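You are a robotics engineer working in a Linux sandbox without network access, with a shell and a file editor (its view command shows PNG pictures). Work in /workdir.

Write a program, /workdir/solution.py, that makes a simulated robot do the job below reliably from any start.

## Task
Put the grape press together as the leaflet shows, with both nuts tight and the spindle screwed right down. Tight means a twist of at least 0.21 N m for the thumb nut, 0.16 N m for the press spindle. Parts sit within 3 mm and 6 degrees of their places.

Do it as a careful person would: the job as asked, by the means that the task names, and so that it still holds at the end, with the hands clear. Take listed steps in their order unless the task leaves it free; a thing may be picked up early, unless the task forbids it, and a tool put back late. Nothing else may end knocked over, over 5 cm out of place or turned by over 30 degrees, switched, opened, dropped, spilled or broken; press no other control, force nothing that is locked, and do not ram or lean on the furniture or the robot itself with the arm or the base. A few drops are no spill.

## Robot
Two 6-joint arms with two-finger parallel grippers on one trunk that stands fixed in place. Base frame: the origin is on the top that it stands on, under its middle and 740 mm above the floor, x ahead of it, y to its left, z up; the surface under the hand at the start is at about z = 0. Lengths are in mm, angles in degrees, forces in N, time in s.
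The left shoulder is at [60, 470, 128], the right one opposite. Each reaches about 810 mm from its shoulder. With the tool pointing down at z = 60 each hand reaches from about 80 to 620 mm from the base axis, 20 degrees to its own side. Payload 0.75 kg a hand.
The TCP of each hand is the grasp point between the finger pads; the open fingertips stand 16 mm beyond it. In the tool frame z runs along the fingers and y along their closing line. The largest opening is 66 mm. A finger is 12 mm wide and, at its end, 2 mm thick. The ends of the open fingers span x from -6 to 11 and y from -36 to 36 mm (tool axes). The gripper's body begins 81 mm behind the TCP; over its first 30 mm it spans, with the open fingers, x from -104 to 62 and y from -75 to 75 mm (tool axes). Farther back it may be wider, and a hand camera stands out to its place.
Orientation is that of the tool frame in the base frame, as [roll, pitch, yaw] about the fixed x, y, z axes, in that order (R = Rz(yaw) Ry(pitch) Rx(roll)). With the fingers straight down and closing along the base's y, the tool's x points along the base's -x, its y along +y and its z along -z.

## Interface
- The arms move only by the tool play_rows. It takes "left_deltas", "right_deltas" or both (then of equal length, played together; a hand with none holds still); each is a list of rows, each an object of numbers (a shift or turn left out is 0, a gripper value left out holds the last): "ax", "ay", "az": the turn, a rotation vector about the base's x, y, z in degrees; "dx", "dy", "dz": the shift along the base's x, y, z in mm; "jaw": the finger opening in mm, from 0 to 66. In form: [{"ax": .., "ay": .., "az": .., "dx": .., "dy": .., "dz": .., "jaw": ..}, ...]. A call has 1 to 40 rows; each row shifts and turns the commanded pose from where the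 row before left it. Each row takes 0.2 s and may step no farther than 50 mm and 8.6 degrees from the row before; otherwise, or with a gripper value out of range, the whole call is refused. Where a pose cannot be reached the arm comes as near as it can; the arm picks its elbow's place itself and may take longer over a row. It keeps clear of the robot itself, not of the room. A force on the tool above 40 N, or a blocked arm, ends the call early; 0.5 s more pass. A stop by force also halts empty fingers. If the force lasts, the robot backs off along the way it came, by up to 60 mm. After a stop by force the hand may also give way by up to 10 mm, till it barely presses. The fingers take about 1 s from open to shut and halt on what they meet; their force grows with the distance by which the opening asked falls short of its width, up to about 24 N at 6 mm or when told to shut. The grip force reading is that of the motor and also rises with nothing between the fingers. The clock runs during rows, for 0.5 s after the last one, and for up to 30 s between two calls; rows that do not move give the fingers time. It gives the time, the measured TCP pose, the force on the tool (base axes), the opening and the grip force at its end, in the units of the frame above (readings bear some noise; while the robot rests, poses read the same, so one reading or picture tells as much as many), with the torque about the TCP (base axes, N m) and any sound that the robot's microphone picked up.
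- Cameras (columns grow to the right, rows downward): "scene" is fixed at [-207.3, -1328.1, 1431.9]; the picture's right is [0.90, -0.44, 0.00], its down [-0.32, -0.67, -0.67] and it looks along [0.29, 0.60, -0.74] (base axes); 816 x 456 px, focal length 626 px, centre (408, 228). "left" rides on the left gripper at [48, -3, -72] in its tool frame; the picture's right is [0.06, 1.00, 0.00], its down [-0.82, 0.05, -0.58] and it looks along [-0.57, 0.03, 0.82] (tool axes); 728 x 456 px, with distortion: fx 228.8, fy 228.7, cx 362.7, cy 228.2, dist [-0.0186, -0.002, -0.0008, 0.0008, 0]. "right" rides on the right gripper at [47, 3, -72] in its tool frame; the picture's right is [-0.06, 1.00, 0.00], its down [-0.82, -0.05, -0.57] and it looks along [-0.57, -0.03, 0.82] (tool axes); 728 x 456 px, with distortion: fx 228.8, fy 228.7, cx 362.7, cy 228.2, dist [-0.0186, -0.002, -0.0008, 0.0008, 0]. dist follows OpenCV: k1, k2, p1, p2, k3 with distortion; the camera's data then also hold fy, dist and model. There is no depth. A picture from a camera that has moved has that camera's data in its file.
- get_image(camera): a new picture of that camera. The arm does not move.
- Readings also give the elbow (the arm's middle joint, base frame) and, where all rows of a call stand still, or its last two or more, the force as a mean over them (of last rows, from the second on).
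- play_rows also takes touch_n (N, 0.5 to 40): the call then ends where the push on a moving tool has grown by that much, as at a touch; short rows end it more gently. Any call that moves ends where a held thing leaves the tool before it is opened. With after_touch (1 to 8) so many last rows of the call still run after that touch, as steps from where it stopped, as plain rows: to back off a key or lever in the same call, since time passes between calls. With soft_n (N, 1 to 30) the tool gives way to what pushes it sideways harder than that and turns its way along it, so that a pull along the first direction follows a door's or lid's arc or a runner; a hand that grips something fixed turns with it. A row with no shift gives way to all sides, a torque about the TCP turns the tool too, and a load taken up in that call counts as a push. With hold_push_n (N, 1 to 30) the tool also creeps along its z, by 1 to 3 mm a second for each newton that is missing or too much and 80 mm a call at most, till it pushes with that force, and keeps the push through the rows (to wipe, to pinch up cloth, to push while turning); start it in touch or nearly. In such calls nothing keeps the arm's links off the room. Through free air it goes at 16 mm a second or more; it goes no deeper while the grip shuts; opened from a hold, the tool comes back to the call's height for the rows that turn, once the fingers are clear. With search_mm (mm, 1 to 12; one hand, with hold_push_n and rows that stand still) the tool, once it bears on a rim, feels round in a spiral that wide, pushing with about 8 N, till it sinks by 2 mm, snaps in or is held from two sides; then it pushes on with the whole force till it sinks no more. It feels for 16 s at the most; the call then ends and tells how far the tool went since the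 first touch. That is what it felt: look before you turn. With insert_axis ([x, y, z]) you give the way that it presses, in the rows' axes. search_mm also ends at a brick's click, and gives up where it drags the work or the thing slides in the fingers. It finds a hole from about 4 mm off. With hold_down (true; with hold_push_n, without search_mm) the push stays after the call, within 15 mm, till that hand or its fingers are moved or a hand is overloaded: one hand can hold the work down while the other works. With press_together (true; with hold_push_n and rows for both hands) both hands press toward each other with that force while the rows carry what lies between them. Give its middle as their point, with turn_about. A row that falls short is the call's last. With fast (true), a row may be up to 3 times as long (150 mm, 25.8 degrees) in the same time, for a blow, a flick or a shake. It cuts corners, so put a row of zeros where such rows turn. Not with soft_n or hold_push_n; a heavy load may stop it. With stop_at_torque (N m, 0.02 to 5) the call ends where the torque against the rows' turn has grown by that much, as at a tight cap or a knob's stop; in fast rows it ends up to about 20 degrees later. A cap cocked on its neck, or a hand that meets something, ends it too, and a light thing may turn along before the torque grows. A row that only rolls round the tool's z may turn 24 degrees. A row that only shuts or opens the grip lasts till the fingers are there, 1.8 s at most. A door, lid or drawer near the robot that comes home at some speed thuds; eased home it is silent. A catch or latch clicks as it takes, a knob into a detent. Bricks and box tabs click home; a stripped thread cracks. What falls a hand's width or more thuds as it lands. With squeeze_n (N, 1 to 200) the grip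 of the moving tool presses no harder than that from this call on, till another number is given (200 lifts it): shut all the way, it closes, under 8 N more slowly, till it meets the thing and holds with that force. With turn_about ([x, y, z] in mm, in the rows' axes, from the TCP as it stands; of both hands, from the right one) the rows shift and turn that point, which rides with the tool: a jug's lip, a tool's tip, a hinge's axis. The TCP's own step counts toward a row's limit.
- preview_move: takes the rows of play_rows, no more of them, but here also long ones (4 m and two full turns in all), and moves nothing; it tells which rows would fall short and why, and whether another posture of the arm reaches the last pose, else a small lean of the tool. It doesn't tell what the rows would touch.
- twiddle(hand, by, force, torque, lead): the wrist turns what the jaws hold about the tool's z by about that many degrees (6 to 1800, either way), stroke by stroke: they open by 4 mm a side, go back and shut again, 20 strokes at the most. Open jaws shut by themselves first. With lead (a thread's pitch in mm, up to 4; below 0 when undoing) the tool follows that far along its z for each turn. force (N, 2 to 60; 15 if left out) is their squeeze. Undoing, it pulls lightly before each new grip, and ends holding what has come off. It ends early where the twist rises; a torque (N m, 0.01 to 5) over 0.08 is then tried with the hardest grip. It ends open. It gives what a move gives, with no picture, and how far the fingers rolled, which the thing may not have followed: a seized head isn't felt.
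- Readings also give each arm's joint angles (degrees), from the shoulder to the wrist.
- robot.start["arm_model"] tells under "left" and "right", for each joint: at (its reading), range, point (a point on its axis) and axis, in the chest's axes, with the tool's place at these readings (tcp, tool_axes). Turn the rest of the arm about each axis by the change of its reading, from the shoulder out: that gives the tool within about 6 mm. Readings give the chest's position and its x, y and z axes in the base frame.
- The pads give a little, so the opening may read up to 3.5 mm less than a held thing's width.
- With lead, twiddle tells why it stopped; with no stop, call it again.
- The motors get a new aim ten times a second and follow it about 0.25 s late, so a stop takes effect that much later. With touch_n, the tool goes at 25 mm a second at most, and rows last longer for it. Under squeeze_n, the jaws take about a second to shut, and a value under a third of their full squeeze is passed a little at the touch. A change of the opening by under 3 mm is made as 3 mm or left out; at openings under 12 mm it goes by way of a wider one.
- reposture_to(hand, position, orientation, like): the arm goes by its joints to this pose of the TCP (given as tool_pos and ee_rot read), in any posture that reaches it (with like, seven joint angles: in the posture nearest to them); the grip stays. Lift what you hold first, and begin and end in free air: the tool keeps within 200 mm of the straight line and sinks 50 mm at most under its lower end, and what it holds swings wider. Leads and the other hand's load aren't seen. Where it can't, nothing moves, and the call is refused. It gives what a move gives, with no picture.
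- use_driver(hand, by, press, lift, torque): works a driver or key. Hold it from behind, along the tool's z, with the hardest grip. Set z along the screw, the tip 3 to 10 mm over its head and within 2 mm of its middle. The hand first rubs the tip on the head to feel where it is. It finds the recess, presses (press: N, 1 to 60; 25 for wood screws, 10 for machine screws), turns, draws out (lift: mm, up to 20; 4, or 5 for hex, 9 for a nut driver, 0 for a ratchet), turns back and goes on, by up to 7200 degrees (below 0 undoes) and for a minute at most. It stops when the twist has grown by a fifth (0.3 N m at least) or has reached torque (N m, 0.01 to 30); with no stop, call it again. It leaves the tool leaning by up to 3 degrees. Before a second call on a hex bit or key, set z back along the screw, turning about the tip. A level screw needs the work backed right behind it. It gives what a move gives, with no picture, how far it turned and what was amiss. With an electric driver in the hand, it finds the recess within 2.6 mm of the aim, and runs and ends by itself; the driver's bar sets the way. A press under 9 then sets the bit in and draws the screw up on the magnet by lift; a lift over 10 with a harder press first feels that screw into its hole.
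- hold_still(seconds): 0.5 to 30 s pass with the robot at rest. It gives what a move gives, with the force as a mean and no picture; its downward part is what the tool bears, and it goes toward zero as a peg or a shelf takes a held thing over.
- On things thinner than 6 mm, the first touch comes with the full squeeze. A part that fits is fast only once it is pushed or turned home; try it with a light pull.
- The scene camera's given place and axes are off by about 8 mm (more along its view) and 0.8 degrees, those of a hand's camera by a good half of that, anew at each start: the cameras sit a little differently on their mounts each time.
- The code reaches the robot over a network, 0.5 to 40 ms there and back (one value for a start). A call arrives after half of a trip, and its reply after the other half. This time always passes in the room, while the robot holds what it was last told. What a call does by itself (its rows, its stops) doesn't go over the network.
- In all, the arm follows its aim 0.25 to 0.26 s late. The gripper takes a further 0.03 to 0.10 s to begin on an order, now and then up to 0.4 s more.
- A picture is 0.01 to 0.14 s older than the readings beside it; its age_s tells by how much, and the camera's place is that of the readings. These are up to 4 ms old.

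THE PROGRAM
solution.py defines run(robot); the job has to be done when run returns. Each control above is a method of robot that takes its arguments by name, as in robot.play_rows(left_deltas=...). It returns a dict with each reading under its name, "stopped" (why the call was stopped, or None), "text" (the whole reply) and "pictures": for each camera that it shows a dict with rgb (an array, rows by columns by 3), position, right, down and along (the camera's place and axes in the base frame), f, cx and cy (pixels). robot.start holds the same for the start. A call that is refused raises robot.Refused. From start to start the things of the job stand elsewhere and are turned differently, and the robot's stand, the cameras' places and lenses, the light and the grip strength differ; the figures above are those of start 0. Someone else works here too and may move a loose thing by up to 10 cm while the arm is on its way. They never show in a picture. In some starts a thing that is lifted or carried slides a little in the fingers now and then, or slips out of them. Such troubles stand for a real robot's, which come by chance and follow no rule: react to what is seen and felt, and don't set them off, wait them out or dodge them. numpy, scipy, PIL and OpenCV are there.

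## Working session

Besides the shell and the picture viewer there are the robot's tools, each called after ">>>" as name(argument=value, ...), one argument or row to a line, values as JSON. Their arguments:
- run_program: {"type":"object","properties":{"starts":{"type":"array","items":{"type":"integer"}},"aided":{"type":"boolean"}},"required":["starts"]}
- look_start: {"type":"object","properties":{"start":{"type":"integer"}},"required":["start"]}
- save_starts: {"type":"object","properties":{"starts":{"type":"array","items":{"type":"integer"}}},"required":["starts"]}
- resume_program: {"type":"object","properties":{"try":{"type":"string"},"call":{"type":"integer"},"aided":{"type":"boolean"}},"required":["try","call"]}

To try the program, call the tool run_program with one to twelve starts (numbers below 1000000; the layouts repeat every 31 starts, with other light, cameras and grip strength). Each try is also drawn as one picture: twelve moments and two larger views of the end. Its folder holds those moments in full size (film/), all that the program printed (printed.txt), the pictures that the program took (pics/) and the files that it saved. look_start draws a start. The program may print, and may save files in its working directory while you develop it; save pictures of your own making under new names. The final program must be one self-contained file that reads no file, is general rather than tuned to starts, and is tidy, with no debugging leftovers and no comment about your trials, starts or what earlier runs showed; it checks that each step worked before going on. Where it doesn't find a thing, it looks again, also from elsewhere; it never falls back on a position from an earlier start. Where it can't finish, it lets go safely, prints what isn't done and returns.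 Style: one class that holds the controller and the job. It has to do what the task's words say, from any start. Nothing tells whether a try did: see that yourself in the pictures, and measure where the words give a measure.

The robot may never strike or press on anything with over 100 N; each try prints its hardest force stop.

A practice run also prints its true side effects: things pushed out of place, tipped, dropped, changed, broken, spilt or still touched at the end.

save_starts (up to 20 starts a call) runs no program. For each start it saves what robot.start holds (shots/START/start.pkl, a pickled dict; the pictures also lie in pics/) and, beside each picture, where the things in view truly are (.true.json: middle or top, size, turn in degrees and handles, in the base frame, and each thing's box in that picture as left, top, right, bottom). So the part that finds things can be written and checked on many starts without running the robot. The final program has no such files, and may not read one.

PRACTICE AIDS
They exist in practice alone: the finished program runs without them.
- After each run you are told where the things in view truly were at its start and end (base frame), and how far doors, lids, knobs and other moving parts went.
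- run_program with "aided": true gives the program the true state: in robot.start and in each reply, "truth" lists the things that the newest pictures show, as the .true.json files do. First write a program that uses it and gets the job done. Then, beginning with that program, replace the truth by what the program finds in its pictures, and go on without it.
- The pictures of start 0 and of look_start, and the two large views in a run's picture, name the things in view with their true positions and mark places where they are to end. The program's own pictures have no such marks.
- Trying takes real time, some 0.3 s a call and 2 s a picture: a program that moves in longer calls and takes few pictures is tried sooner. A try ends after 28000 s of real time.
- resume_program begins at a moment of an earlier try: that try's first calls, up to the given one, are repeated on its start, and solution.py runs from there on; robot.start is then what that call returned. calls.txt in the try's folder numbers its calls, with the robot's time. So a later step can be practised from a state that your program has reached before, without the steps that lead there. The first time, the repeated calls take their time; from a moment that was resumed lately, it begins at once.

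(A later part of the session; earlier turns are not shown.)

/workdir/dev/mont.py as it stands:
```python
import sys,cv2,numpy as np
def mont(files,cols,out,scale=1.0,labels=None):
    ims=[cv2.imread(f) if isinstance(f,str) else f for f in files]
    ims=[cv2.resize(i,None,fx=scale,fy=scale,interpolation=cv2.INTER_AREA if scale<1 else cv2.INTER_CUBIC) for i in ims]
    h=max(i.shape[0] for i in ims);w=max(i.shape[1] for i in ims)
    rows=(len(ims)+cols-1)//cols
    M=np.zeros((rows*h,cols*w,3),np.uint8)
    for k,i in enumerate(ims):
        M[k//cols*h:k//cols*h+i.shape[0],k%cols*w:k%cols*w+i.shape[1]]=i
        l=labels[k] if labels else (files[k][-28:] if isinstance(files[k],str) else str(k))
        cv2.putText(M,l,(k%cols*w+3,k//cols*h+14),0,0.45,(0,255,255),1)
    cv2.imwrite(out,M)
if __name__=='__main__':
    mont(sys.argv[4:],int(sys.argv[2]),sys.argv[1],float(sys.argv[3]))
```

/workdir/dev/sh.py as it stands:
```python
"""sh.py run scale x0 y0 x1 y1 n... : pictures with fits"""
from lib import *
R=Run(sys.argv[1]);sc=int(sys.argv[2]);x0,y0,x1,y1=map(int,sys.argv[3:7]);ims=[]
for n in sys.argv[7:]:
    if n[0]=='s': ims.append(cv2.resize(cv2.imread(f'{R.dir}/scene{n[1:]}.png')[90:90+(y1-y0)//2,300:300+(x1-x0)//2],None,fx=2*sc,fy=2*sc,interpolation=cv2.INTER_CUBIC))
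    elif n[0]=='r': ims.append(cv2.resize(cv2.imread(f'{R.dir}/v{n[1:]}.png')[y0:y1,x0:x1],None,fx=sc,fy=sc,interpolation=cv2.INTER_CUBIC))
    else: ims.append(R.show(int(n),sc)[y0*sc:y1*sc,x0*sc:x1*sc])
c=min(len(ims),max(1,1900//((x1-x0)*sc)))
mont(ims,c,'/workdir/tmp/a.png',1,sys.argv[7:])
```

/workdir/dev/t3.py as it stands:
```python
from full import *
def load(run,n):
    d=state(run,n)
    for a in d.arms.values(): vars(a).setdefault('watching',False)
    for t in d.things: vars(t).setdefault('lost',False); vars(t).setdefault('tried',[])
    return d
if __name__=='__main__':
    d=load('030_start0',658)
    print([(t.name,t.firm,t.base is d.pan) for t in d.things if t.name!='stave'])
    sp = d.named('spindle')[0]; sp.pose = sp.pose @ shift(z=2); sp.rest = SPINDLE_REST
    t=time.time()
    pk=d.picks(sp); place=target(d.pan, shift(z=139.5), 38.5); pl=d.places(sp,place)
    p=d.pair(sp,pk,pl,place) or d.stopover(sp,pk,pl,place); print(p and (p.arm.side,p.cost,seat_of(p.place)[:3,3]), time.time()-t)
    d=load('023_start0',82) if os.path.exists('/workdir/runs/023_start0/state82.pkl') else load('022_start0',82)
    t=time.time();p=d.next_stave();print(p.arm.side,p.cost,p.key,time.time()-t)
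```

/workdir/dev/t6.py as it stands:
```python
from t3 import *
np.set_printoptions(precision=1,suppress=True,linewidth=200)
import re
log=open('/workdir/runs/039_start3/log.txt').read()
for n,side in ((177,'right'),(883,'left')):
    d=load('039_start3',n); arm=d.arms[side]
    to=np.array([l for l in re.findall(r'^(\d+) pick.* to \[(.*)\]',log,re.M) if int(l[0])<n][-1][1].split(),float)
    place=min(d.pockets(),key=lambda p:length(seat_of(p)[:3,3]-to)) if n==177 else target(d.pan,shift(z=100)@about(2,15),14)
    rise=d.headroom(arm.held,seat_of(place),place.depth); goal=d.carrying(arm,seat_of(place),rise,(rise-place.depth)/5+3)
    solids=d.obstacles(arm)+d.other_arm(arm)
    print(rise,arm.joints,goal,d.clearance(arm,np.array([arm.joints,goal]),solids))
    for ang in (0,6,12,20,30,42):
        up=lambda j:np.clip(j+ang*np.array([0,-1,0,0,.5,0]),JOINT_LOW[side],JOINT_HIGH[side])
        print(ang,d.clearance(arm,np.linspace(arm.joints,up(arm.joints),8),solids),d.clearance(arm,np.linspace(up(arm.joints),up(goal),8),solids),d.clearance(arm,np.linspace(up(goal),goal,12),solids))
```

```bash
cd /workdir/dev; python sm.py 039_start3 039_start2; awk '$1>=300 && $1<=380 || /fit 3[0-7][0-9] /' ../runs/039_start3/log.txt | cut -c1-200 | head -70
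```

```text
# 039_start3
  79 + 79 stock  t=182 cpu=72 
 106 + 27 drain  t=212 cpu=74  [drain r w17 t10 c1.7] L3 10.4 4.0 0.1
 137 + 31 stave  t=252 cpu=78  [stave l w28 t10 c3.1] L6 8.3 -1.0
 164 + 27 stave  t=289 cpu=82  [stave l w28 t10 c3.6] L6 8.9 -0.6
 246 + 82 stave  t=384 cpu=94  [stave r w12 t10 c2.4] !!no free way for the arm. L2 11.7 -0.3 [stave r w12 t10 c2.4] !!no free way for the arm. L3 11.6 -0.7 [stave r w12 t10 c2.4] L6 9.6 3.7 1.5 0.6
 277 + 31 stave  t=421 cpu=98  [stave r w12 t0 c1.6] L4 2.9 -0.3
 309 + 32 stave  t=460 cpu=101  [stave r w12 t20 c1.5] L7 6.6 -0.6
 621 +312 stave  t=773 cpu=150  [stave r w12 t10 c1.3] L12 14.4 14.3 L7 14.5 14.4 L3 L4 L8 12.7 12.7 L8 13.5 13.5 L4 13.0 12.6 L3 L11 14.0 13.4 L5 L0 14.3 14.1 L2 L1 L5 14.2 14.0 L2 L3 14.2 14.2 L4 13.5 13.4 L3 L2 L9 14.5 14.4 L10 L8 14.5 14.5 L3 13.6 13.8 L2 14.7 14.6 !!the stave does not go in. L7 20.0 19.7 L1 19.9 19.5 L4 L8 L1 13.1 -0.7 [stave r w12 t10 c1.2] L11 6.8 -0.2
 714 + 93 stave  t=878 cpu=167  [stave r w12 t0 c1.2] L1 13.4 13.3 L1 13.8 13.7 L9 L7 L9 12.3 12.3 L2 L10 L3 10.9 3.8 -1.9
 748 + 34 stave  t=923 cpu=172  [stave l w12 t20 c2.7] L5 4.6 0.8
 774 + 26 stave  t=955 cpu=176  [stave l w12 t10 c1.6] L4 7.3 0.3
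 804 + 30 stave  t=997 cpu=184  [stave l w12 t10 c1.2] blind L1 5.7 1.3
 833 + 29 stave  t=1037 cpu=189  [stave l w12 t0 c1.0] L5 6.3 0.9
 871 + 38 stave  t=1092 cpu=201  [stave l w12 t0 c1.1] blind L9 16.8 16.7 blind L2 7.8 1.8 1.7
 926 + 55 hoop   t=1193 cpu=225  [hoop l w19 t1 c2.5] !!no free way for the arm. -0.3 [hoop l w19 t0 c2.8] blind L2 10.3 4.3 -1.4
 952 + 26 pressing t=1230 cpu=230  [press r w34 t20 c1.7] L5 71.1 1.0
 985 + 33 beam   t=1297 cpu=249  [beam l w32 t1 c0.3] blind L5 31.8 -1.3
 995 + 10 end    t=1312 cpu=250  [thumb l w30 t24 c3.0] !!FAILED 995 TypeError('Dev.finish() takes 2 positional arguments but 3 were given')
# 039_start2
  79 + 79 stock  t=187 cpu=70 
 104 + 25 drain  t=216 cpu=72  [drain r w17 t1 c1.4] L3 8.5 0.2
 128 + 24 stave  t=250 cpu=76  [stave r w28 t10 c5.5] L3 4.8 -0.4
 153 + 25 stave  t=288 cpu=79  [stave l w28 t10 c3.7] L3 12.2 0.8 -0.4
 184 + 31 stave  t=324 cpu=83  [stave l w12 t10 c2.0] L7 14.8 3.5 1.2
 213 + 29 stave  t=362 cpu=87  [stave r w12 t10 c2.4] L1 7.6 0.0
 507 +294 end    t=700 cpu=154  [stave r w12 t0 c1.8] L6 L10 L12 23.3 23.2 L11 L9 L12 25.6 25.6 L10 L12 L12 26.6 16.5 L8 L4 L6 19.9 19.3 L3 L3 L4 13.8 12.4 blind L3 blind L1 14.9 13.4 blind L7 blind L6 blind L3 11.8 10.7 blind L9 9.0 0.7 !!the stave does not sit in its place. [stave r w12 t12 c1.7] !!the grip on the stave failed. [stave r w12 t19 c1.8] !!the grip on the stave failed. [stave r w12 t16 c2.1] !!the grip on the stave failed. [stave r 
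302   line_up 7 calls; miss [-0.  -0.1 -0.1] ang [ 0.9 -0.1  0.2] lead [ 0.  -0.2  0.   0.  -0.   0.   0.1 -0.  -0.   0.  -0.  -0. ]
303   height 6.6 of 14.0 off [-0.6 -1.5] F [-5.9, -9.2, -1.8] gap 10.9
304   height -0.6 of 14.0 off [-0.7 -0.2] F [8.1, 12.4, 2.6] gap 10.9
    fit 309 group 0.76/0.58 d [ 0.8 -0.5 -0.1 -0.3 -0.1  0.1] at [306.1  66.5  -0.1]
    fit 309 STAVE 0.78/0.90 d [ 0.   0.1  0.1 -0.2  0.2 -0.5] at [365.9  29.1  23.7]
    fit 309 STAVE 0.75/0.93 d [-0.4  0.2 -1.1 -0.2 -0.9 -0.4] at [365.6  28.8  28.4]
    fit 309 STAVE 0.74/0.97 d [-0.4  0.3 -2.3 -0.3 -2.4  0.6] at [365.4  28.9  34.3]
309 pick stave right at [ 250.8 -186.8    6.7] w 12 tilt 10 cost 1.3 to [339.3   4.1  23.5]
    fit 311 group 0.86/0.68 d [ 0.8 -0.6  0.7  0.1 -0.1  0.2] at [ 274.6 -140.2    0.7]
    fit 311 STAVE 0.81/0.87 d [-0.3 -0.3 -0.  -0.2  0.2  0.1] at [ 250.7 -188.     6.7]
    fit 311 STAVE 0.72/0.90 d [-0.4 -0.5 -2.4 -0.4 -0.2 -0.1] at [ 250.9 -188.2   10.4]
    fit 311 STAVE 0.61/0.95 d [-0.6  1.2 -1.7  0.9 -1.  -0.8] at [ 249.2 -188.4   18.1]
    fit 315 STAVE 0.77/0.87 d [-0.  -0.1  0.3  0.2  0.1 -0.1] at [ 250.8 -188.     7. ]
319   gap 10.9
    fit 321 STAVE 0.80/0.59 d [-0.5  0.4 -0.5  0.6 -0.   0.2] at [336.1   4.4 120.8]
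    fit 321 group 0.75/0.50 d [-0.4  0.4  0.5 -0.1 -0.2  0.4] at [306.5  66.1   0.5]
321   sight True grip change [ 0.6 -0.4  0.4 -0.6 -0.  -0.1] on base [ -30.9   60.8  120.5    0.4   -1.1 -149.7] tilt 1.0
    fit 327 STAVE 0.92/0.59 d [-0.5  0.3 -0.4  0.4 -0.   0.2] at [338.6   3.   46.2]
    fit 327 group 0.66/0.39 d [-0.3  0.3  1.2 -0.  -0.2 -0. ] at [306.7  65.7   1.2]
327   sight True grip change [ 0.6 -0.3  0.3 -0.5 -0.  -0.1] on base [ -33.4   61.8   45.2    0.3    0.5 -149.8] tilt 0.5
339   line_up 12 calls; miss [-0.1  1.4  0.9] ang [ 0.5 -0.5 -0. ] lead [-0.1 -0.5  0.3 -0.   0.   0.  -0.1 -0.2  0.2 -0.  -0.   0. ]
340   height 14.4 of 14.0 off [0.7 2.3] F [1.1, 5.0, 13.9] gap 10.9
341   height 14.3 of 14.0 off [0.9 2.3] F [-0.3, 1.2, 12.9] gap 10.9
    fit 343 STAVE 0.92/0.59 d [-0.9 -0.3 -0.4  0.   0.2  0.3] at [340.3   6.   46.6]
    fit 343 group 0.68/0.39 d [ 0.  -0.1  1.1 -0.  -0.2  0. ] at [306.7  65.8   1.1]
343   sight True grip change [ 0.6 -0.3  0.3 -0.1  0.2 -0.3] on base [ -35.    58.8   45.7   -0.8   -0.4 -149.8] tilt 0.6
350   line_up 7 calls; miss [0.6 0.3 0.6] ang [ 0.6 -0.6  0.1] lead [-0.1 -0.2  0.1 -0.   0.   0.  -0.1 -0.1  0.1 -0.  -0.   0. ]
351   height 14.5 of 14.0 off [1.2 1. ] F [1.3, 3.7, 11.4] gap 10.9
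352   height 14.4 of 14.0 off [1.3 1.2] F [2.5, 6.7, 17.8] gap 10.9
    fit 355 STAVE 0.93/0.59 d [-0.9 -0.3 -0.4 -0.   0.3  0.3] at [341.7   3.   45.8]
    fit 355 group 0.67/0.38 d [ 0.   0.1  1.1 -0.  -0.2 -0.1] at [306.7  65.7   1.1]
    fit 356 group 0.58/0.73 d [-0.4  0.6  0.2  0.2  0.4 -0.7] at [307.   65.1   0.2]
    fit 356 STAVE 0.82/0.78 d [ 2.4  5.6  0.6  1.1 -0.1 -8.4] at [340.3   8.2  46.2]
356   sight True grip change [-0.5 -1.3  2.2  0.7  0.4  3.7] on base [ -38.3   61.7   43.1   -0.6   -0.2 -153.8] tilt 0.3
359   line_up 3 calls; miss [-0.1 -0.5 -0.6] ang [-0.2 -0.9  0.5] lead [-0.1 -0.2 -0.3 -0.   0.  -0.1  0.  -0.1  0.1 -0.  -0.   0. ]
    fit 360 STAVE 0.90/0.59 d [-1.  -0.3 -0.4 -0.   0.3  0.2] at [338.6   4.2  45.7]
    fit 360 group 0.64/0.43 d [-0.2 -0.3  0.8 -0.2 -0.2  0.1] at [306.7  65.8   0.8]
    fit 361 group 0.60/0.73 d [-0.   0.9  0.1  0.2  0.4 -0.8] at [306.7  64.8   0.1]
    fit 361 STAVE 0.82/0.79 d [  3.6   7.1   2.   -0.2   0.2 -12.8] at [336.6  11.1  47.7]
361   sight True grip change [-0.8 -1.9  2.4  1.2  0.3  6.4] on base [ -36.2   60.6   43.6   -1.3    0.8 -152.2] tilt 0.8
365   line_up 4 calls; miss [-0.5  0.  -0.2] ang [ 0.5 -0.4 -0.2] lead [-0.2 -0.2 -0.2 -0.   0.  -0.2  0.  -0.   0.   0.  -0.   0. ]
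    fit 366 STAVE 0.93/0.59 d [-1.  -0.2 -0.4  0.1  0.3  0.2] at [337.3   5.1  45.4]
    fit 366 group 0.60/0.49 d [-0.3 -0.1  0.7 -0.2 -0.2  0.1] at [306.8  65.7   0.7]
    fit 367 group 0.59/0.71 d [ 0.   0.8  0.2  0.2  0.4 -0.6] at [306.8  64.9   0.2]
    fit 367 STAVE 0.74/0.87 d [  3.3   5.2  -0.4  -1.7   0.5 -14.7] at [336.   10.4  45.3]
367   sight True grip change [-1.2 -2.   3.5  1.   0.6  6.5] on base [ -34.8   59.4   42.    -0.2   -0.7 -150.3] tilt 0.7
375   line_up 8 calls; miss [-0.6  0.1 -0.3] ang [0.9 0.  0.1] lead [ 0.  -0.2 -0.  -0.   0.  -0.1  0.  -0.   0.   0.  -0.   0. ]
376   height 12.7 of 14.0 off [-1.1 -0.8] F [-6.7, -12.2, 6.4] gap 10.9
377   height 12.7 of 14.0 off [-0.9 -0.5] F [-2.5, -4.8, 11.2] gap 10.9
    fit 379 STAVE 0.89/0.59 d [-0.8 -0.2 -0.4  0.1  0.2  0.2] at [336.7   4.2  45.6]
    fit 379 group 0.61/0.52 d [-0.2 -0.6  0.6 -0.2 -0.2  0.1] at [306.9  66.    0.6]
380   sight True grip change [-1.2 -2.   3.1  1.2  0.3  6.9] on base [ -34.4   60.7   42.9   -0.4   -0.7 -150.2] tilt 0.8
```

```bash
cd /workdir/dev; python sh.py 039_start3 3 220 120 520 330 327 356 361 r327 r356 r361; cat lib.py full.py
```

```text
import sys,pickle,glob,time
src=''.join(open(f).read() for f in sorted(glob.glob('/workdir/src/[a-d]_*.py')))
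exec(compile(src,'src','exec'))
from mont import mont
np.set_printoptions(linewidth=200,suppress=True,precision=2)
def reading(r,h):
    T=frame(r[h+'_tool_pos']);T[:3,:3]=Rotation.from_euler('xyz',r[h+'_ee_rot'],degrees=True).as_matrix();return T
def campose(p):
    T=frame(p['position']);T[:3,:3]=Rotation.from_matrix(np.c_[p['right'],p['down'],p['along']]).as_matrix();return T
def shots(f):
    L=pickle.load(open(f,'rb'));S=[];last=None
    for e in L:
        n,k,r=e[:3]
        if n=='get_image':
            h=k['camera']
            if h=='scene' or last is None: S.append(None);continue
            p=r['pictures'][h];T=reading(last,h)
            S.append(Record(side=h,pic=p,q=solve(h,T),gap=last[h+'_finger_gap'],mount=inverse(T)@campose(p),truth=r.get('truth',[])))
        elif 'left_tool_pos' in r: last=r
    return S
def view(s,cal,mount=None):
    T=true_links(s.side,s.q,cal)[2]
    return make_view(s.pic,T@(s.mount if mount is None else mount)@frame(cal[15:18],cal[18:]),T,s.gap)
def draw(v,items,sc=1,col=(0,255,0)):
    im=cv2.resize(np.clip(v.image[...,::-1],0,255).astype(np.uint8),None,fx=sc,fy=sc,interpolation=cv2.INTER_CUBIC)
    c,_=cv2.findContours(v.free.astype(np.uint8),cv2.RETR_LIST,cv2.CHAIN_APPROX_SIMPLE);cv2.drawContours(im,[(x*sc).astype(int) for x in c],-1,(255,128,0))
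    for sh,T in items:
        E=visible_edges(sh,carry(inverse(T),v.eye))
        for u in project(v,carry(T,E[:,:3])): cv2.circle(im,tuple(int(x) for x in (u*sc+(sc-1)/2)*16),10,col,-1,cv2.LINE_AA,4)
    return im
def ground(v,u,z):
    p=cv2.undistortPoints(np.array([[u]],float),np.array([[v.focal[0],0,v.centre[0]],[0,v.focal[1],v.centre[1]],[0,0,1]]),np.array(v.lens,float))[0,0]
    d=v.pose[:3,:3]@[*p,1];return v.eye+d*(z-v.eye[2])/d[2]
class Run:
    def __init__(s,name):
        s.dir=glob.glob(f'/workdir/runs/{name}*')[0]; s.meta,s.fits=pickle.load(open(s.dir+'/meta.pkl','rb'))
    def view(s,n):
        m=s.meta[n]; p=dict(m['pic'],rgb=cv2.imread(f'{s.dir}/v{n}.png')[...,::-1]); v=make_view(p,m['camera'],m['tool'],m['gap']); v.tool=m['tool']; v.grip=m['grip']; v.n=n; return v
    def show(s,n,sc=1,only=None):
        v=s.view(n); items=[(globals()[f[2]] if f[1] is None else shape([],[f[1]]),f[4]) for f in s.fits if f[0]==n and (only is None or f[2]==only)]
        return draw(v,items,sc)
import sys,pickle,glob,time,io,os
os.chdir('/workdir/tmp')
src=''.join(open(f).read() for f in sorted(glob.glob('/workdir/src/[a-j]_*.py')))
exec(compile(src,'src','exec'))
_lib=open('/workdir/dev/lib.py').read(); sys.path.insert(0,'/workdir/dev'); exec(_lib[_lib.index('from mont'):])
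SHAPES={k:v for k,v in globals().items() if isinstance(v,Record) and hasattr(v,'solids')}
class Up(pickle.Unpickler):
    def persistent_load(s,k): return SHAPES[k]
def state(run,n):
    d=Assembler.__new__(Assembler); vars(d).update(Up(open(glob.glob(f'/workdir/runs/{run}*/state{n}.pkl')[0],'rb')).load()); return d
```

View /workdir/tmp/a.png

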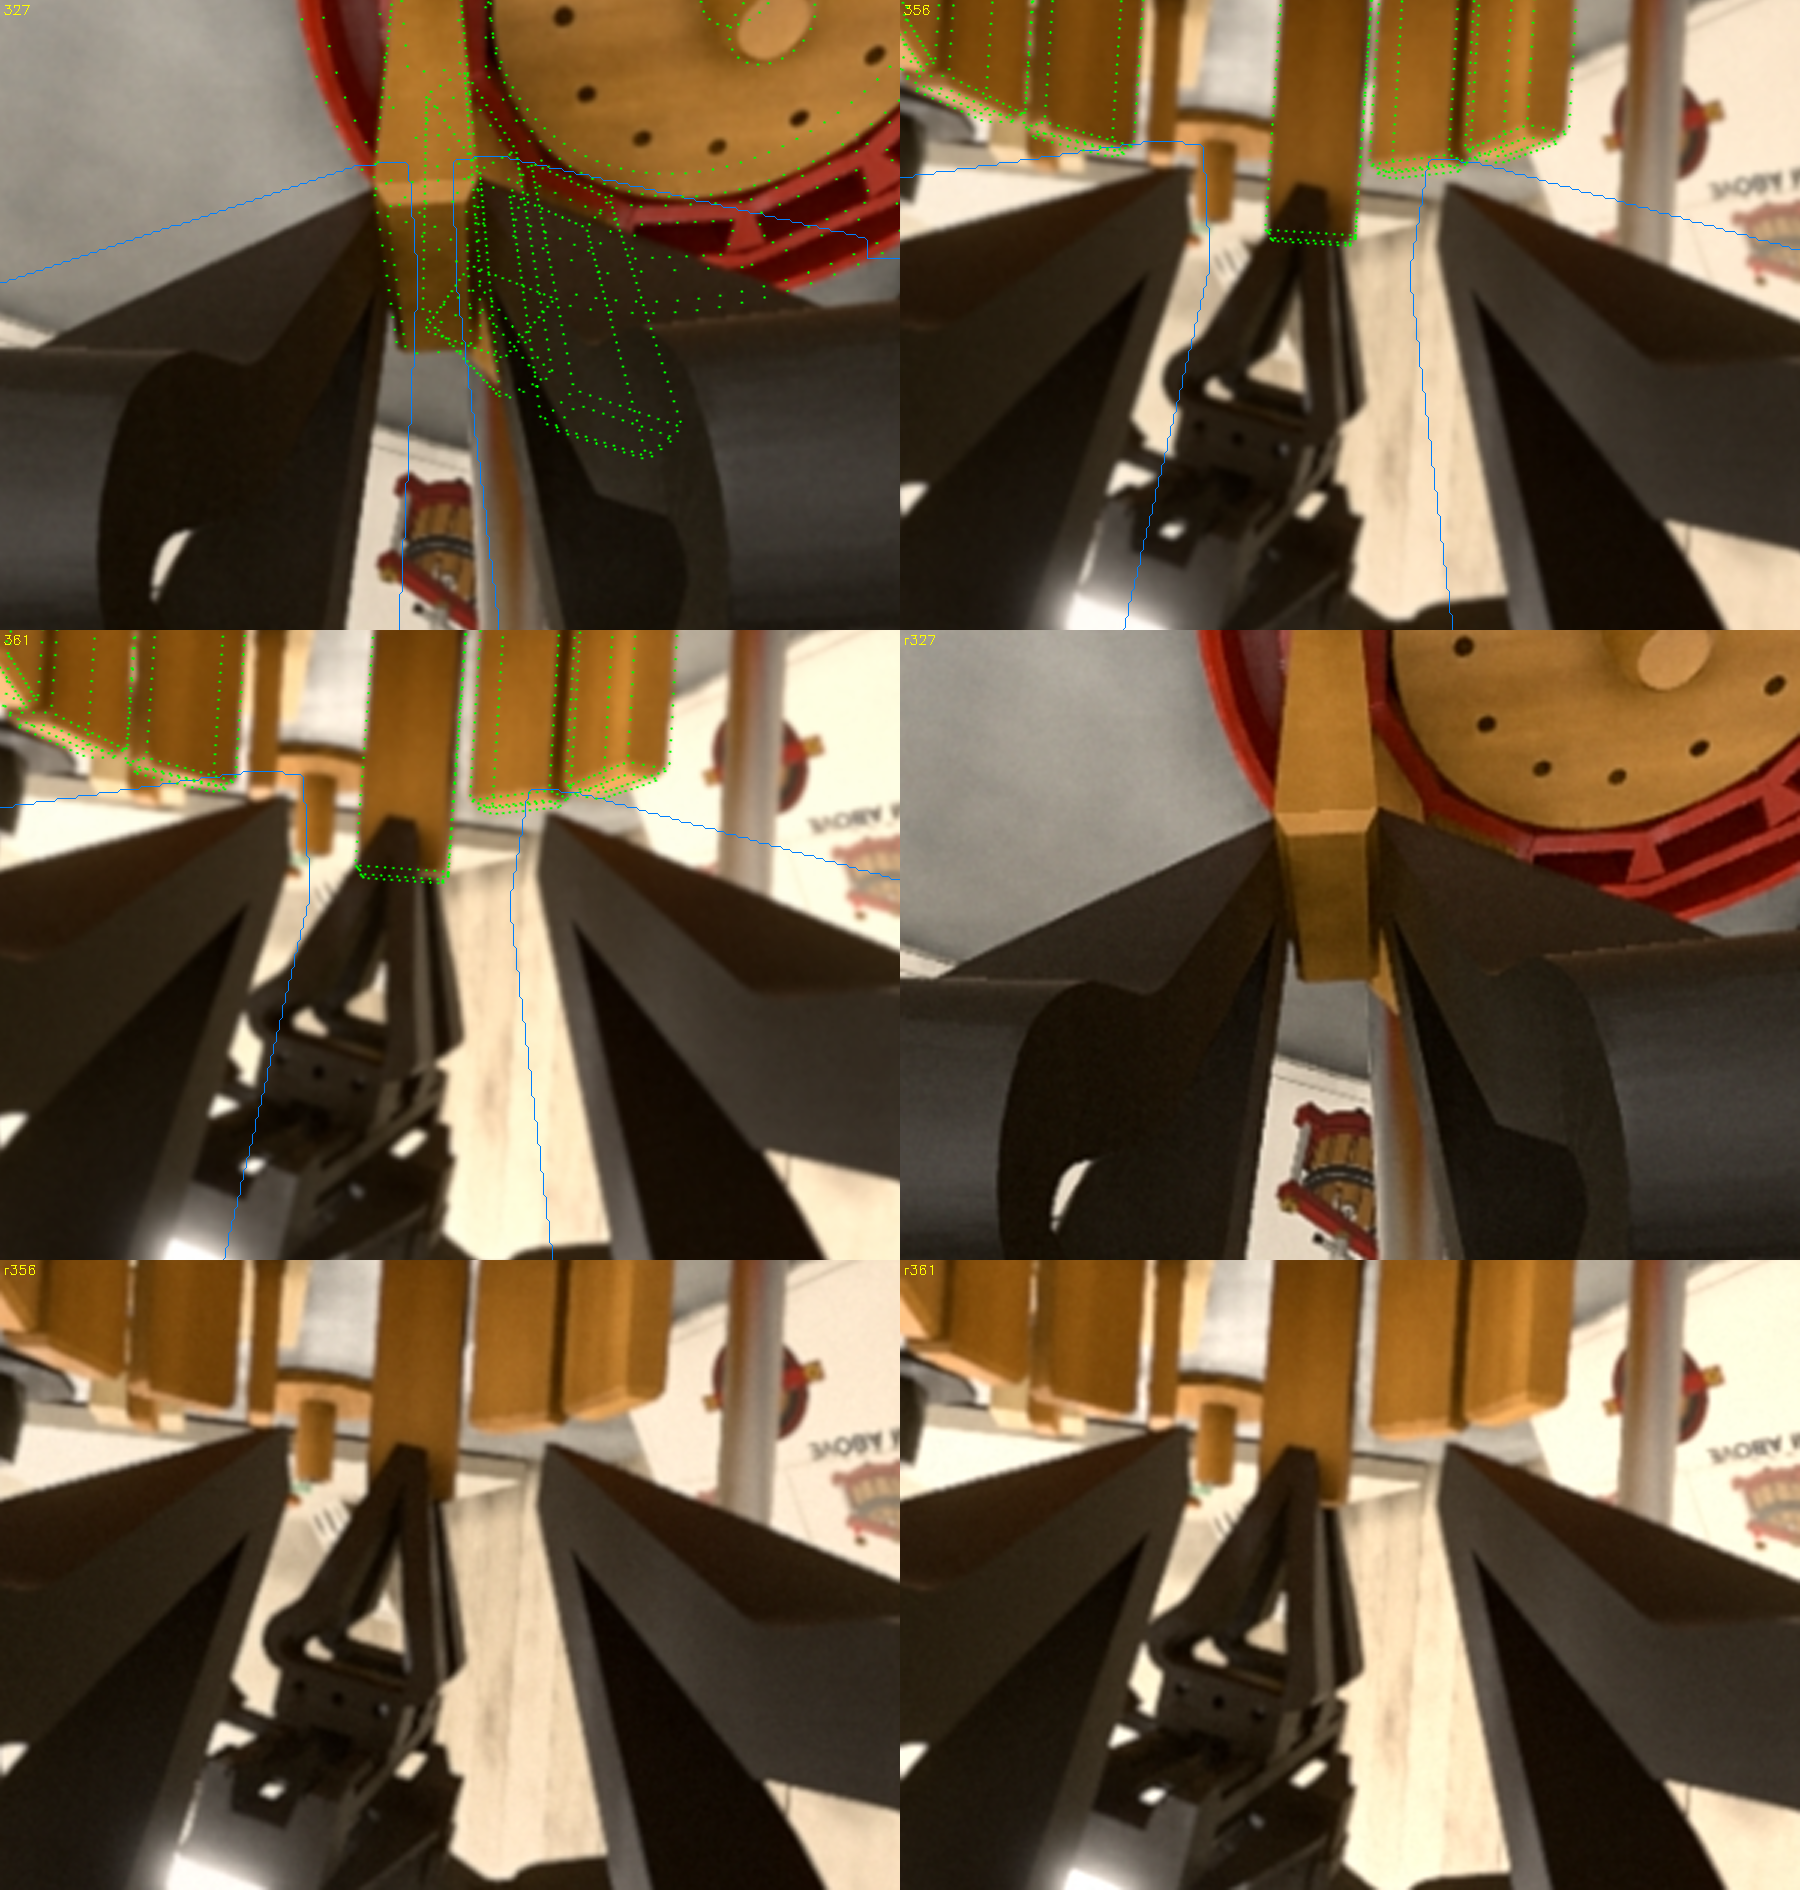

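```bash
cd /workdir/dev; python acc.py 039_start3; python acc.py 039_start2; grep -n -m3 -A3 "^327   sight" ../runs/039_start3/log.txt | cut -c1-260; ls ../runs | tail -30
```

```text
79 pick drain board right at [ 405.7 -130.8    1.4] w 17 tilt 10 cost 1.7 to [306.7  65.6  24. ]
   n 2 mean [ 0.1 -1.3  0.6] sd [0.4 0.2 0.6]
106 pick stave left at [230.7 317.3   7.4] w 28 tilt 10 cost 3.1 to [377.3  62.8  24.8]
   n 2 mean [-0.5 -0.3 -0.5] sd [0.2 0.1 0.2]
137 pick stave left at [201.6 281.1   6.6] w 28 tilt 10 cost 3.6 to [236.1  67.9  24.8]
   n 2 mean [ 0.1 -1.5 -0.8] sd [0.1 0.  0.1]
164 pick stave right at [ 302.7 -136.3    7.1] w 12 tilt 10 cost 2.4 to [245.1  32.2  24. ]
189 pick stave right at [ 249.3 -139.4    6.7] w 12 tilt 10 cost 2.4 to [245.1  32.2  24. ]
213 pick stave right at [ 305.4 -183.1    6.5] w 12 tilt 10 cost 2.4 to [245.1  32.2  24. ]
   n 1 mean [ 0.5 -0.6  1.9] sd [0. 0. 0.]
246 pick stave right at [ 302.7 -137.6    6.8] w 12 tilt 0 cost 1.6 to [270.1   4.9  22.5]
   n 1 mean [ 1.4 -2.4  0.1] sd [0. 0. 0.]
277 pick stave right at [246.3 -95.2   6.8] w 12 tilt 20 cost 1.5 to [366.5  28.4  24.3]
   n 1 mean [ 0.5  0.  -0.7] sd [0. 0. 0.]
309 pick stave right at [ 250.8 -186.8    6.7] w 12 tilt 10 cost 1.3 to [339.3   4.1  23.5]
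   n 24 mean [-1.1 -0.4 -1.6] sd [1.1 0.6 1. ]
584 pick stave right at [299.1 -92.4   6.1] w 12 tilt 10 cost 1.2 to [340.2   3.9  24.1]
   n 1 mean [ 1.7 -0.6 -0.5] sd [0. 0. 0.]
621 pick stave right at [ 246.4 -141.6    6.7] w 12 tilt 0 cost 1.2 to [304.5  -3.4  25.1]
   n 8 mean [ 0.8 -1.6 -1.3] sd [0.9 1.  1.5]
714 pick stave left at [243.4 -96.4   6.4] w 12 tilt 20 cost 2.7 to [368.6 100.1  24.1]
   n 1 mean [ 0.1 -1.2  0.8] sd [0. 0. 0.]
748 pick stave left at [173.1 245.6   6.6] w 12 tilt 10 cost 1.6 to [246.3 102.7  22.7]
   n 1 mean [-0.5 -1.8  0.5] sd [0. 0. 0.]
774 pick stave left at [132.3 279.3   6.4] w 12 tilt 10 cost 1.2 to [344.5 125.5  23.7]
   n 1 mean [-0.2 -1.7  1.7] sd [0. 0. 0.]
804 pick stave left at [190.3 350.8   7.1] w 12 tilt 0 cost 1.0 to [309.3 135.9  22.6]
   n 1 mean [ 0.3 -2.2  1. ] sd [0. 0. 0.]
833 pick stave left at [160.5 314.9   6.9] w 12 tilt 0 cost 1.1 to [272.9 127.6  23.4]
   n 2 mean [ 0.8 -0.7  2.3] sd [1.  0.4 0.2]
871 pick hoop left at [364.9 308.3  -1.3] w 19 tilt 1 cost 2.5 to [306.6  65.5  99. ]
891 pick hoop left at [410. 330.   0.] w 19 tilt 0 cost 2.8 to [306.6  65.5  99. ]
   n 3 mean [-0.3 -1.3  1.7] sd [0.1 0.4 0.7]
926 pick pressing plate right at [ 364.6 -389.6    0.4] w 34 tilt 20 cost 1.7 to [306.2  66.   39.8]
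   n 2 mean [ 0.  -1.2  1. ] sd [0.2 0.1 0.3]
952 pick beam left at [366.3 485.   -1.1] w 32 tilt 1 cost 0.3 to [307.3  64.9 149.3]
985 pick thumb nut left at [276.6 581.8  -1.1] w 30 tilt 24 cost 3.0 to [421.7  61.4 177.7]
79 pick drain board right at [ 391.5 -167.1    1.2] w 17 tilt 1 cost 1.4 to [281.   29.8  24. ]
   n 2 mean [-0.4 -0.8  0.8] sd [0.5 0.4 0. ]
104 pick stave right at [ 292.  -287.9    6.5] w 28 tilt 10 cost 5.5 to [211.2  23.6  25. ]
   n 2 mean [ 0.2 -0.1  0. ] sd [0.3 0.  0.7]
128 pick stave left at [247.1 328.1   6.6] w 28 tilt 10 cost 3.7 to [352.2  36.   24.6]
   n 2 mean [-0.1 -0.8 -0.6] sd [0.2 0.  0.1]
153 pick stave left at [271.8 238.9   6.1] w 12 tilt 10 cost 2.0 to [216.7  60.2  25. ]
   n 1 mean [ 0.3 -1.5  0.9] sd [0. 0. 0.]
184 pick stave right at [ 292.  -195.3    6.5] w 12 tilt 10 cost 2.4 to [224.2 -10.   23.7]
   n 1 mean [-0.3 -0.6  0.3] sd [0. 0. 0.]
213 pick stave right at [ 238.6 -287.8    6.6] w 12 tilt 0 cost 1.8 to [252.  -33.8  22.9]
   n 4 mean [ 2.8 -3.5  8.3] sd [3.8 3.1 2.7]
455 pick stave right at [264.1 -34.   43.6] w 12 tilt 12 cost 1.7 to [357.8   3.4  30.7]
469 pick stave right at [265.2 -36.2  45. ] w 12 tilt 19 cost 1.8 to [357.8   3.4  30.7]
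482 pick stave right at [266.  -35.1  44. ] w 12 tilt 16 cost 2.1 to [300.7 -37.7  31.3]
497 pick stave right at [269.  -36.2  42.4] w 12 tilt 38 cost 2.9 to [357.8   3.4  30.7]
379:327   sight True grip change [ 0.6 -0.3  0.3 -0.5 -0.  -0.1] on base [ -33.4   61.8   45.2    0.3    0.5 -149.8] tilt 0.5
380-      truth {'name': 'grape press pan', 'centre': [308.0, 81.0, 94.0], 'yaw': 179.0, 'tilt': 0, 'foot_top_z': [0.0, 188.0]}
381-      truth {'name': 'oak stave', 'centre': [185.0, 352.0, 51.0], 'yaw': -127.0, 'tilt': 0, 'foot_top_z': [6.0, 96.0]}
382-      truth {'name': 'oak stave', 'centre': [157.0, 316.0, 51.0], 'yaw': -127.0, 'tilt': 0, 'foot_top_z': [6.0, 96.0]}
015_start0
016_start0
017_start0
018_start0
019_start0
019_start31
020_start0
021_start0
022_start0
022_start1
023_start0
023_start1
023_start31
024_start0
025_start0
026_start0
027_start0
028_start0
029_start0
030_start0
031_start0
032_start0
033_start0
034_start0
035_start0
036_start0
037_start0
038_start0
039_start2
039_start3
```

```bash
cd /workdir/dev; grep -n "search_mm" -l -r /workdir/runs/*/calls.txt 2>/dev/null | head; sed -n '327,352p' ../runs/039_start3/calls.txt | cut -c1-120 | head -3; awk '$1>=327 && $1<=352' ../runs/039_start3/trace.txt | cut -c1-210
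```

```text
327 482.4 s get_image
328 483.6 s play_rows
329 484.3 s play_rows
328 play_ r 1 d [ 3.9 -1.5 -0.3  1.  -0.5 -0.3] p [339.4  18.8 134.8] q [62.1 35.3 56.5 -5.4 76.4 34.1] F [6.9, 14.9, 2.3] T [-0.21, 0.17, -0.02] g 10.9 25.9 
329 play_ r 1 d [-2.1  4.6  5.6  0.8 -0.4  0.4] p [339.8  20.3 137.2] q [62.2 35.3 56.  -5.5 76.5 34.2] F [-0.1, -2.4, -5.0] T [0.25, -0.1, 0.05] g 10.9 26.2 
330 play_ r 1 d [-1.8 -3.4 -7.2 -1.   0.6  0. ] p [338.4  18.8 134.4] q [62.2 35.1 56.8 -5.5 76.2 34.2] F [6.5, 11.9, 0.4] T [-0.02, -0.04, 0.0] g 10.9 26.6 
331 play_ r 1 d [ 1.1  2.   4.3  0.6 -0.3  0. ] p [338.3  19.8 138.9] q [62.2 35.1 56.1 -5.3 76.8 34.2] F [-2.5, -3.7, -4.9] T [0.17, -0.19, 0.0] g 10.9 26.0 
332 play_ r 1 d [ 3.6 -2.1  0.   0.   0.  -0.4] p [339.1  19.7 137.1] q [62.2 35.1 56.4 -5.4 76.3 34.2] F [7.7, 15.2, 2.6] T [-0.25, 0.18, -0.09] g 10.9 25.7 
333 play_ r 1 d [-0.9 -1.6 -3.5 -0.5  0.3  0. ] p [339.5  17.7 135.2] q [62.  35.  56.9 -5.4 76.2 34. ] F [8.2, 14.7, 1.7] T [-0.2, 0.05, -0.04] g 10.9 25.7 
334 play_ r 1 d [-2.7  2.6  1.8  0.2 -0.1  0.4] p [339.6  17.4 136.2] q [62.  34.9 56.8 -5.3 76.5 34. ] F [-1.2, -4.2, -5.1] T [0.25, -0.1, 0.01] g 10.9 25.8 
335 play_ r 1 d [ 0.3  1.2  2.2  0.3 -0.2  0. ] p [338.4  20.1 141.7] q [62.3 34.9 55.8 -5.5 76.9 34.2] F [4.5, 8.5, 1.9] T [-0.24, 0.09, -0.01] g 10.9 25.6 
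336 play_ r 1 d [  3.4  -0.6 -26.1  -2.3   1.2  -0.3] p [339.   20.5 131.5] q [62.2 35.9 55.9 -5.2 76.6 34.1] F [-7.1, -12.3, -4.3] T [0.2, -0.11, -0.05] g 10.9 26.2 
337 play_ r 1 d [ 0.2 -1.8 23.   2.  -1.1 -0.1] p [339.9  19.9 131.2] q [62.1 36.  55.8 -5.5 76.8 34.2] F [-0.8, -1.4, -5.6] T [0.3, -0.07, 0.05] g 10.9 26.0 
338 play_ r 1 d [-3.5  1.7  2.   0.2 -0.1  0.4] p [338.7  20.7 134.6] q [62.3 35.7 55.7 -5.6 76.9 34.3] F [1.1, 3.1, -3.0] T [0.08, 0.03, -0.03] g 10.9 25.8 
339 play_ r 1 d [ 2.2 -1.3 -0.1 -0.   0.  -0.3] p [338.7  20.7 135. ] q [62.3 35.7 55.7 -5.6 76.9 34.3] F [4.1, 8.7, -1.2] T [-0.07, 0.05, -0.04] g 10.9 26.6 
340 play_ r 4 d [  0.5   1.  -39.   -3.5   1.8   0. ] p [339.7  21.2 129.4] q [62.2 36.2 55.8 -5.4 76.5 34.3] F [1.1, 5.0, 13.9] T [-0.45, 0.22, -0.03] g 10.9 26.1 
341 play_ r 4 d [ 0.   0.  -5.2 -0.5  0.2  0. ] p [339.5  21.2 129.3] q [62.3 36.1 56.1 -5.5 76.2 34.3] F [-0.3, 1.2, 12.9] T [0.01, 0.07, 0.02] g 10.9 25.7 
342 play_ r 4 d [-0.5 -1.  43.9  3.9 -2.1  0. ] p [338.4  20.8 136.8] q [62.3 35.2 56.2 -5.4 76.4 34.2] F [8.2, 14.8, 1.9] T [-0.18, 0.15, -0.02] g 10.9 26.6 
344 play_ r 1 d [ 0.4 -1.7 -2.4 -0.3  0.2 -0.1] p [338.6  20.4 136.8] q [62.3 35.2 56.3 -5.4 76.3 34.3] F [6.2, 12.4, 0.7] T [0.03, -0.03, 0.02] g 10.9 25.9 
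345 play_ r 1 d [ 0.1 -0.2 -0.1 -0.   0.  -0. ] p [338.6  19.7 136.1] q [62.2 35.1 56.5 -5.4 76.3 34.3] F [2.7, 8.4, -0.5] T [-0.01, 0.0, 0.04] g 10.9 26.6 
346 play_ r 1 d [ 0.9  1.9  4.   0.6 -0.3  0. ] p [339.2  18.9 136.6] q [62.2 35.1 56.4 -5.5 76.4 34.3] F [0.1, -0.9, -2.8] T [-0.05, 0.08, -0.01] g 10.9 26.0 
347 play_ r 1 d [-3.6  2.2  0.3  0.1 -0.   0.4] p [338.   20.1 137.2] q [62.4 35.1 56.3 -5.6 76.4 34.4] F [1.0, 0.7, -3.6] T [0.02, 0.03, 0.02] g 10.9 26.1 
348 play_ r 1 d [ 2.5 -1.4  0.   0.   0.  -0.3] p [338.   20.2 137.7] q [62.4 35.1 56.3 -5.6 76.4 34.4] F [-2.0, -2.2, -5.0] T [0.06, -0.05, 0.0] g 10.9 26.0 
349 play_ r 1 d [ 0.1 -0.1  0.   0.   0.  -0. ] p [338.2  20.3 138. ] q [62.3 35.1 56.3 -5.4 76.4 34.3] F [-1.5, 0.7, -2.9] T [-0.05, -0.03, -0.04] g 10.9 26.3 
350 play_ r 1 d [ 0.8 -0.5  0.   0.   0.  -0.1] p [339.6  19.8 138.6] q [62.2 35.  56.2 -5.4 76.4 34.2] F [-0.1, 1.5, -3.2] T [0.1, -0.13, -0.02] g 10.9 25.5 
351 play_ r 4 d [  0.6   1.1 -37.5  -3.3   1.8   0. ] p [340.2  20.4 129.5] q [62.1 36.  56.2 -5.3 76.2 34.1] F [1.3, 3.7, 11.4] T [-0.36, 0.2, -0.06] g 10.9 26.0 
352 play_ r 4 d [ 0.   0.  -5.1 -0.5  0.2  0. ] p [340.3  20.6 129.4] q [62.1 36.  56.3 -5.3 76.1 34.1] F [2.5, 6.7, 17.8] T [-0.41, 0.31, -0.04] g 10.9 25.9 
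```

```bash
cd /workdir/dev; cat sub.py; python t6.py; python sm.py 038_start0
```

```text
def sub(f,*pairs):
    f='/workdir/src/'+f;s=open(f).read()
    for a,b in pairs:
        assert s.count(a)==1,(f,a,s.count(a))
        s=s.replace(a,b)
    open(f,'w').write(s)
def cut(f,start,end,new):
    f='/workdir/src/'+f;s=open(f).read()
    assert s.count(start)==1,(start,s.count(start))
    a=s.index(start);b=s.index(end,a+1) if end else len(s)
    open(f,'w').write(s[:a]+new+s[b:])
100.0 [ 51.8   8.3  97.8   7.3  64.5 -43.6] [ 67.8  35.   41.9   8.1  93.6 -49.3] [16.9 15. ]
0 [16.9 16.9 16.9 16.9 16.9 16.9 16.9 16.9] [16.9 -5.7 -3.7  9.3 30.  30.  29.6 15. ] [15. 15. 15. 15. 15. 15. 15. 15. 15. 15. 15. 15.]
6 [16.9 16.2 15.4 14.5 13.5 12.6 11.5 10.6] [10.6 10.2 24.6 30.  30.  30.  30.  30. ] [30.  30.  30.  30.  30.  30.  30.  30.  29.  24.1 19.4 15. ]
12 [16.9 15.4 13.5 11.5 10.  14.4 22.9 30. ] [30. 30. 30. 30. 30. 30. 30. 30.] [30.  30.  30.  30.  30.  30.  30.  30.  30.  30.  24.1 15. ]
20 [16.9 14.2 10.9 14.4 29.8 30.  30.  30. ] [30. 30. 30. 30. 30. 30. 30. 30.] [30. 30. 30. 30. 30. 30. 30. 30. 30. 30. 30. 15.]
30 [16.9 12.6 14.4 30.  30.  30.  30.  30. ] [30. 30. 30. 30. 30. 30. 30. 30.] [30. 30. 30. 30. 30. 30. 30. 30. 30. 30. 30. 15.]
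42 [16.9 10.6 30.  30.  30.  30.  30.  30. ] [30. 30. 30. 30. 30. 30. 30. 30.] [30. 30. 30. 30. 30. 30. 30. 30. 30. 30. 30. 15.]
36.0 [-14.8   6.9 118.3   0.1  55.8  -0.9] [-48.4  22.   72.6   0.1  86.5  -3.1] [20.5 23.4]
0 [20.5 20.5 20.5 20.5 20.5 20.5 20.5 20.5] [20.5 14.3 14.7 -3.9  0.9 -3.5  5.3 23.4] [23.4 23.4 23.4 23.4 23.4 23.4 23.4 23.4 23.4 23.4 23.4 23.4]
6 [20.5 22.8 22.7 23.3 24.6 26.5 28.9 30. ] [30.  30.  24.5 -3.2 13.5 19.3 21.9 17.5] [17.5 18.4 19.3 20.3 20.6 20.  20.1 20.8 21.4 22.1 22.8 23.4]
12 [20.5 22.7 24.6 28.9 30.  30.  30.  30. ] [30. 30. 30. 30. 30. 30. 30. 30.] [30.  30.  24.9 19.1 15.9 16.6 18.4 20.3 20.  20.8 22.1 23.4]
20 [20.5 23.6 30.  30.  30.  30.  30.  30. ] [30. 30. 30. 30. 30. 30. 30. 30.] [30.  30.  30.  30.  30.  30.  20.8 15.7 18.4 20.3 21.2 23.4]
30 [20.5 26.5 30.  30.  30.  30.  30.  30. ] [30. 30. 30. 30. 30. 30. 30. 30.] [30.  30.  30.  30.  30.  30.  30.  30.  17.1 18.4 20.1 23.4]
42 [20.5 30.  30.  30.  30.  30.  30.  30. ] [30. 30. 30. 30. 30. 30. 30. 30.] [30.  30.  30.  30.  30.  30.  30.  30.  30.  15.9 20.6 23.4]
# 038_start0
 809 +809 spindle t=1323 cpu=18  [spind r w9 t26 c7.8] 0.9 [spind r w9 t142 c4.5] <689 the held thing left the tool; the comma> !!the spindle did not come free. [spind r w9 t142 c3.5] L7 41.0 41.1 L4 34.0 30.5 -0.3 stance right 0 g139.1 g138.6 g136.5 g133.8 g131.7 g128.7 stop g129.5 tw0.20 tw0.28 tw0.30 tw0.37
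 915 +106 thumb  t=1595 cpu=23  stance right 16 g178.2 g178.2 g176.4 g175.3 g173.9 g172.4 g169.9 stop g169.1 tw0.35 tw0.41
 916 +  1 end    t=1595 cpu=23 
```

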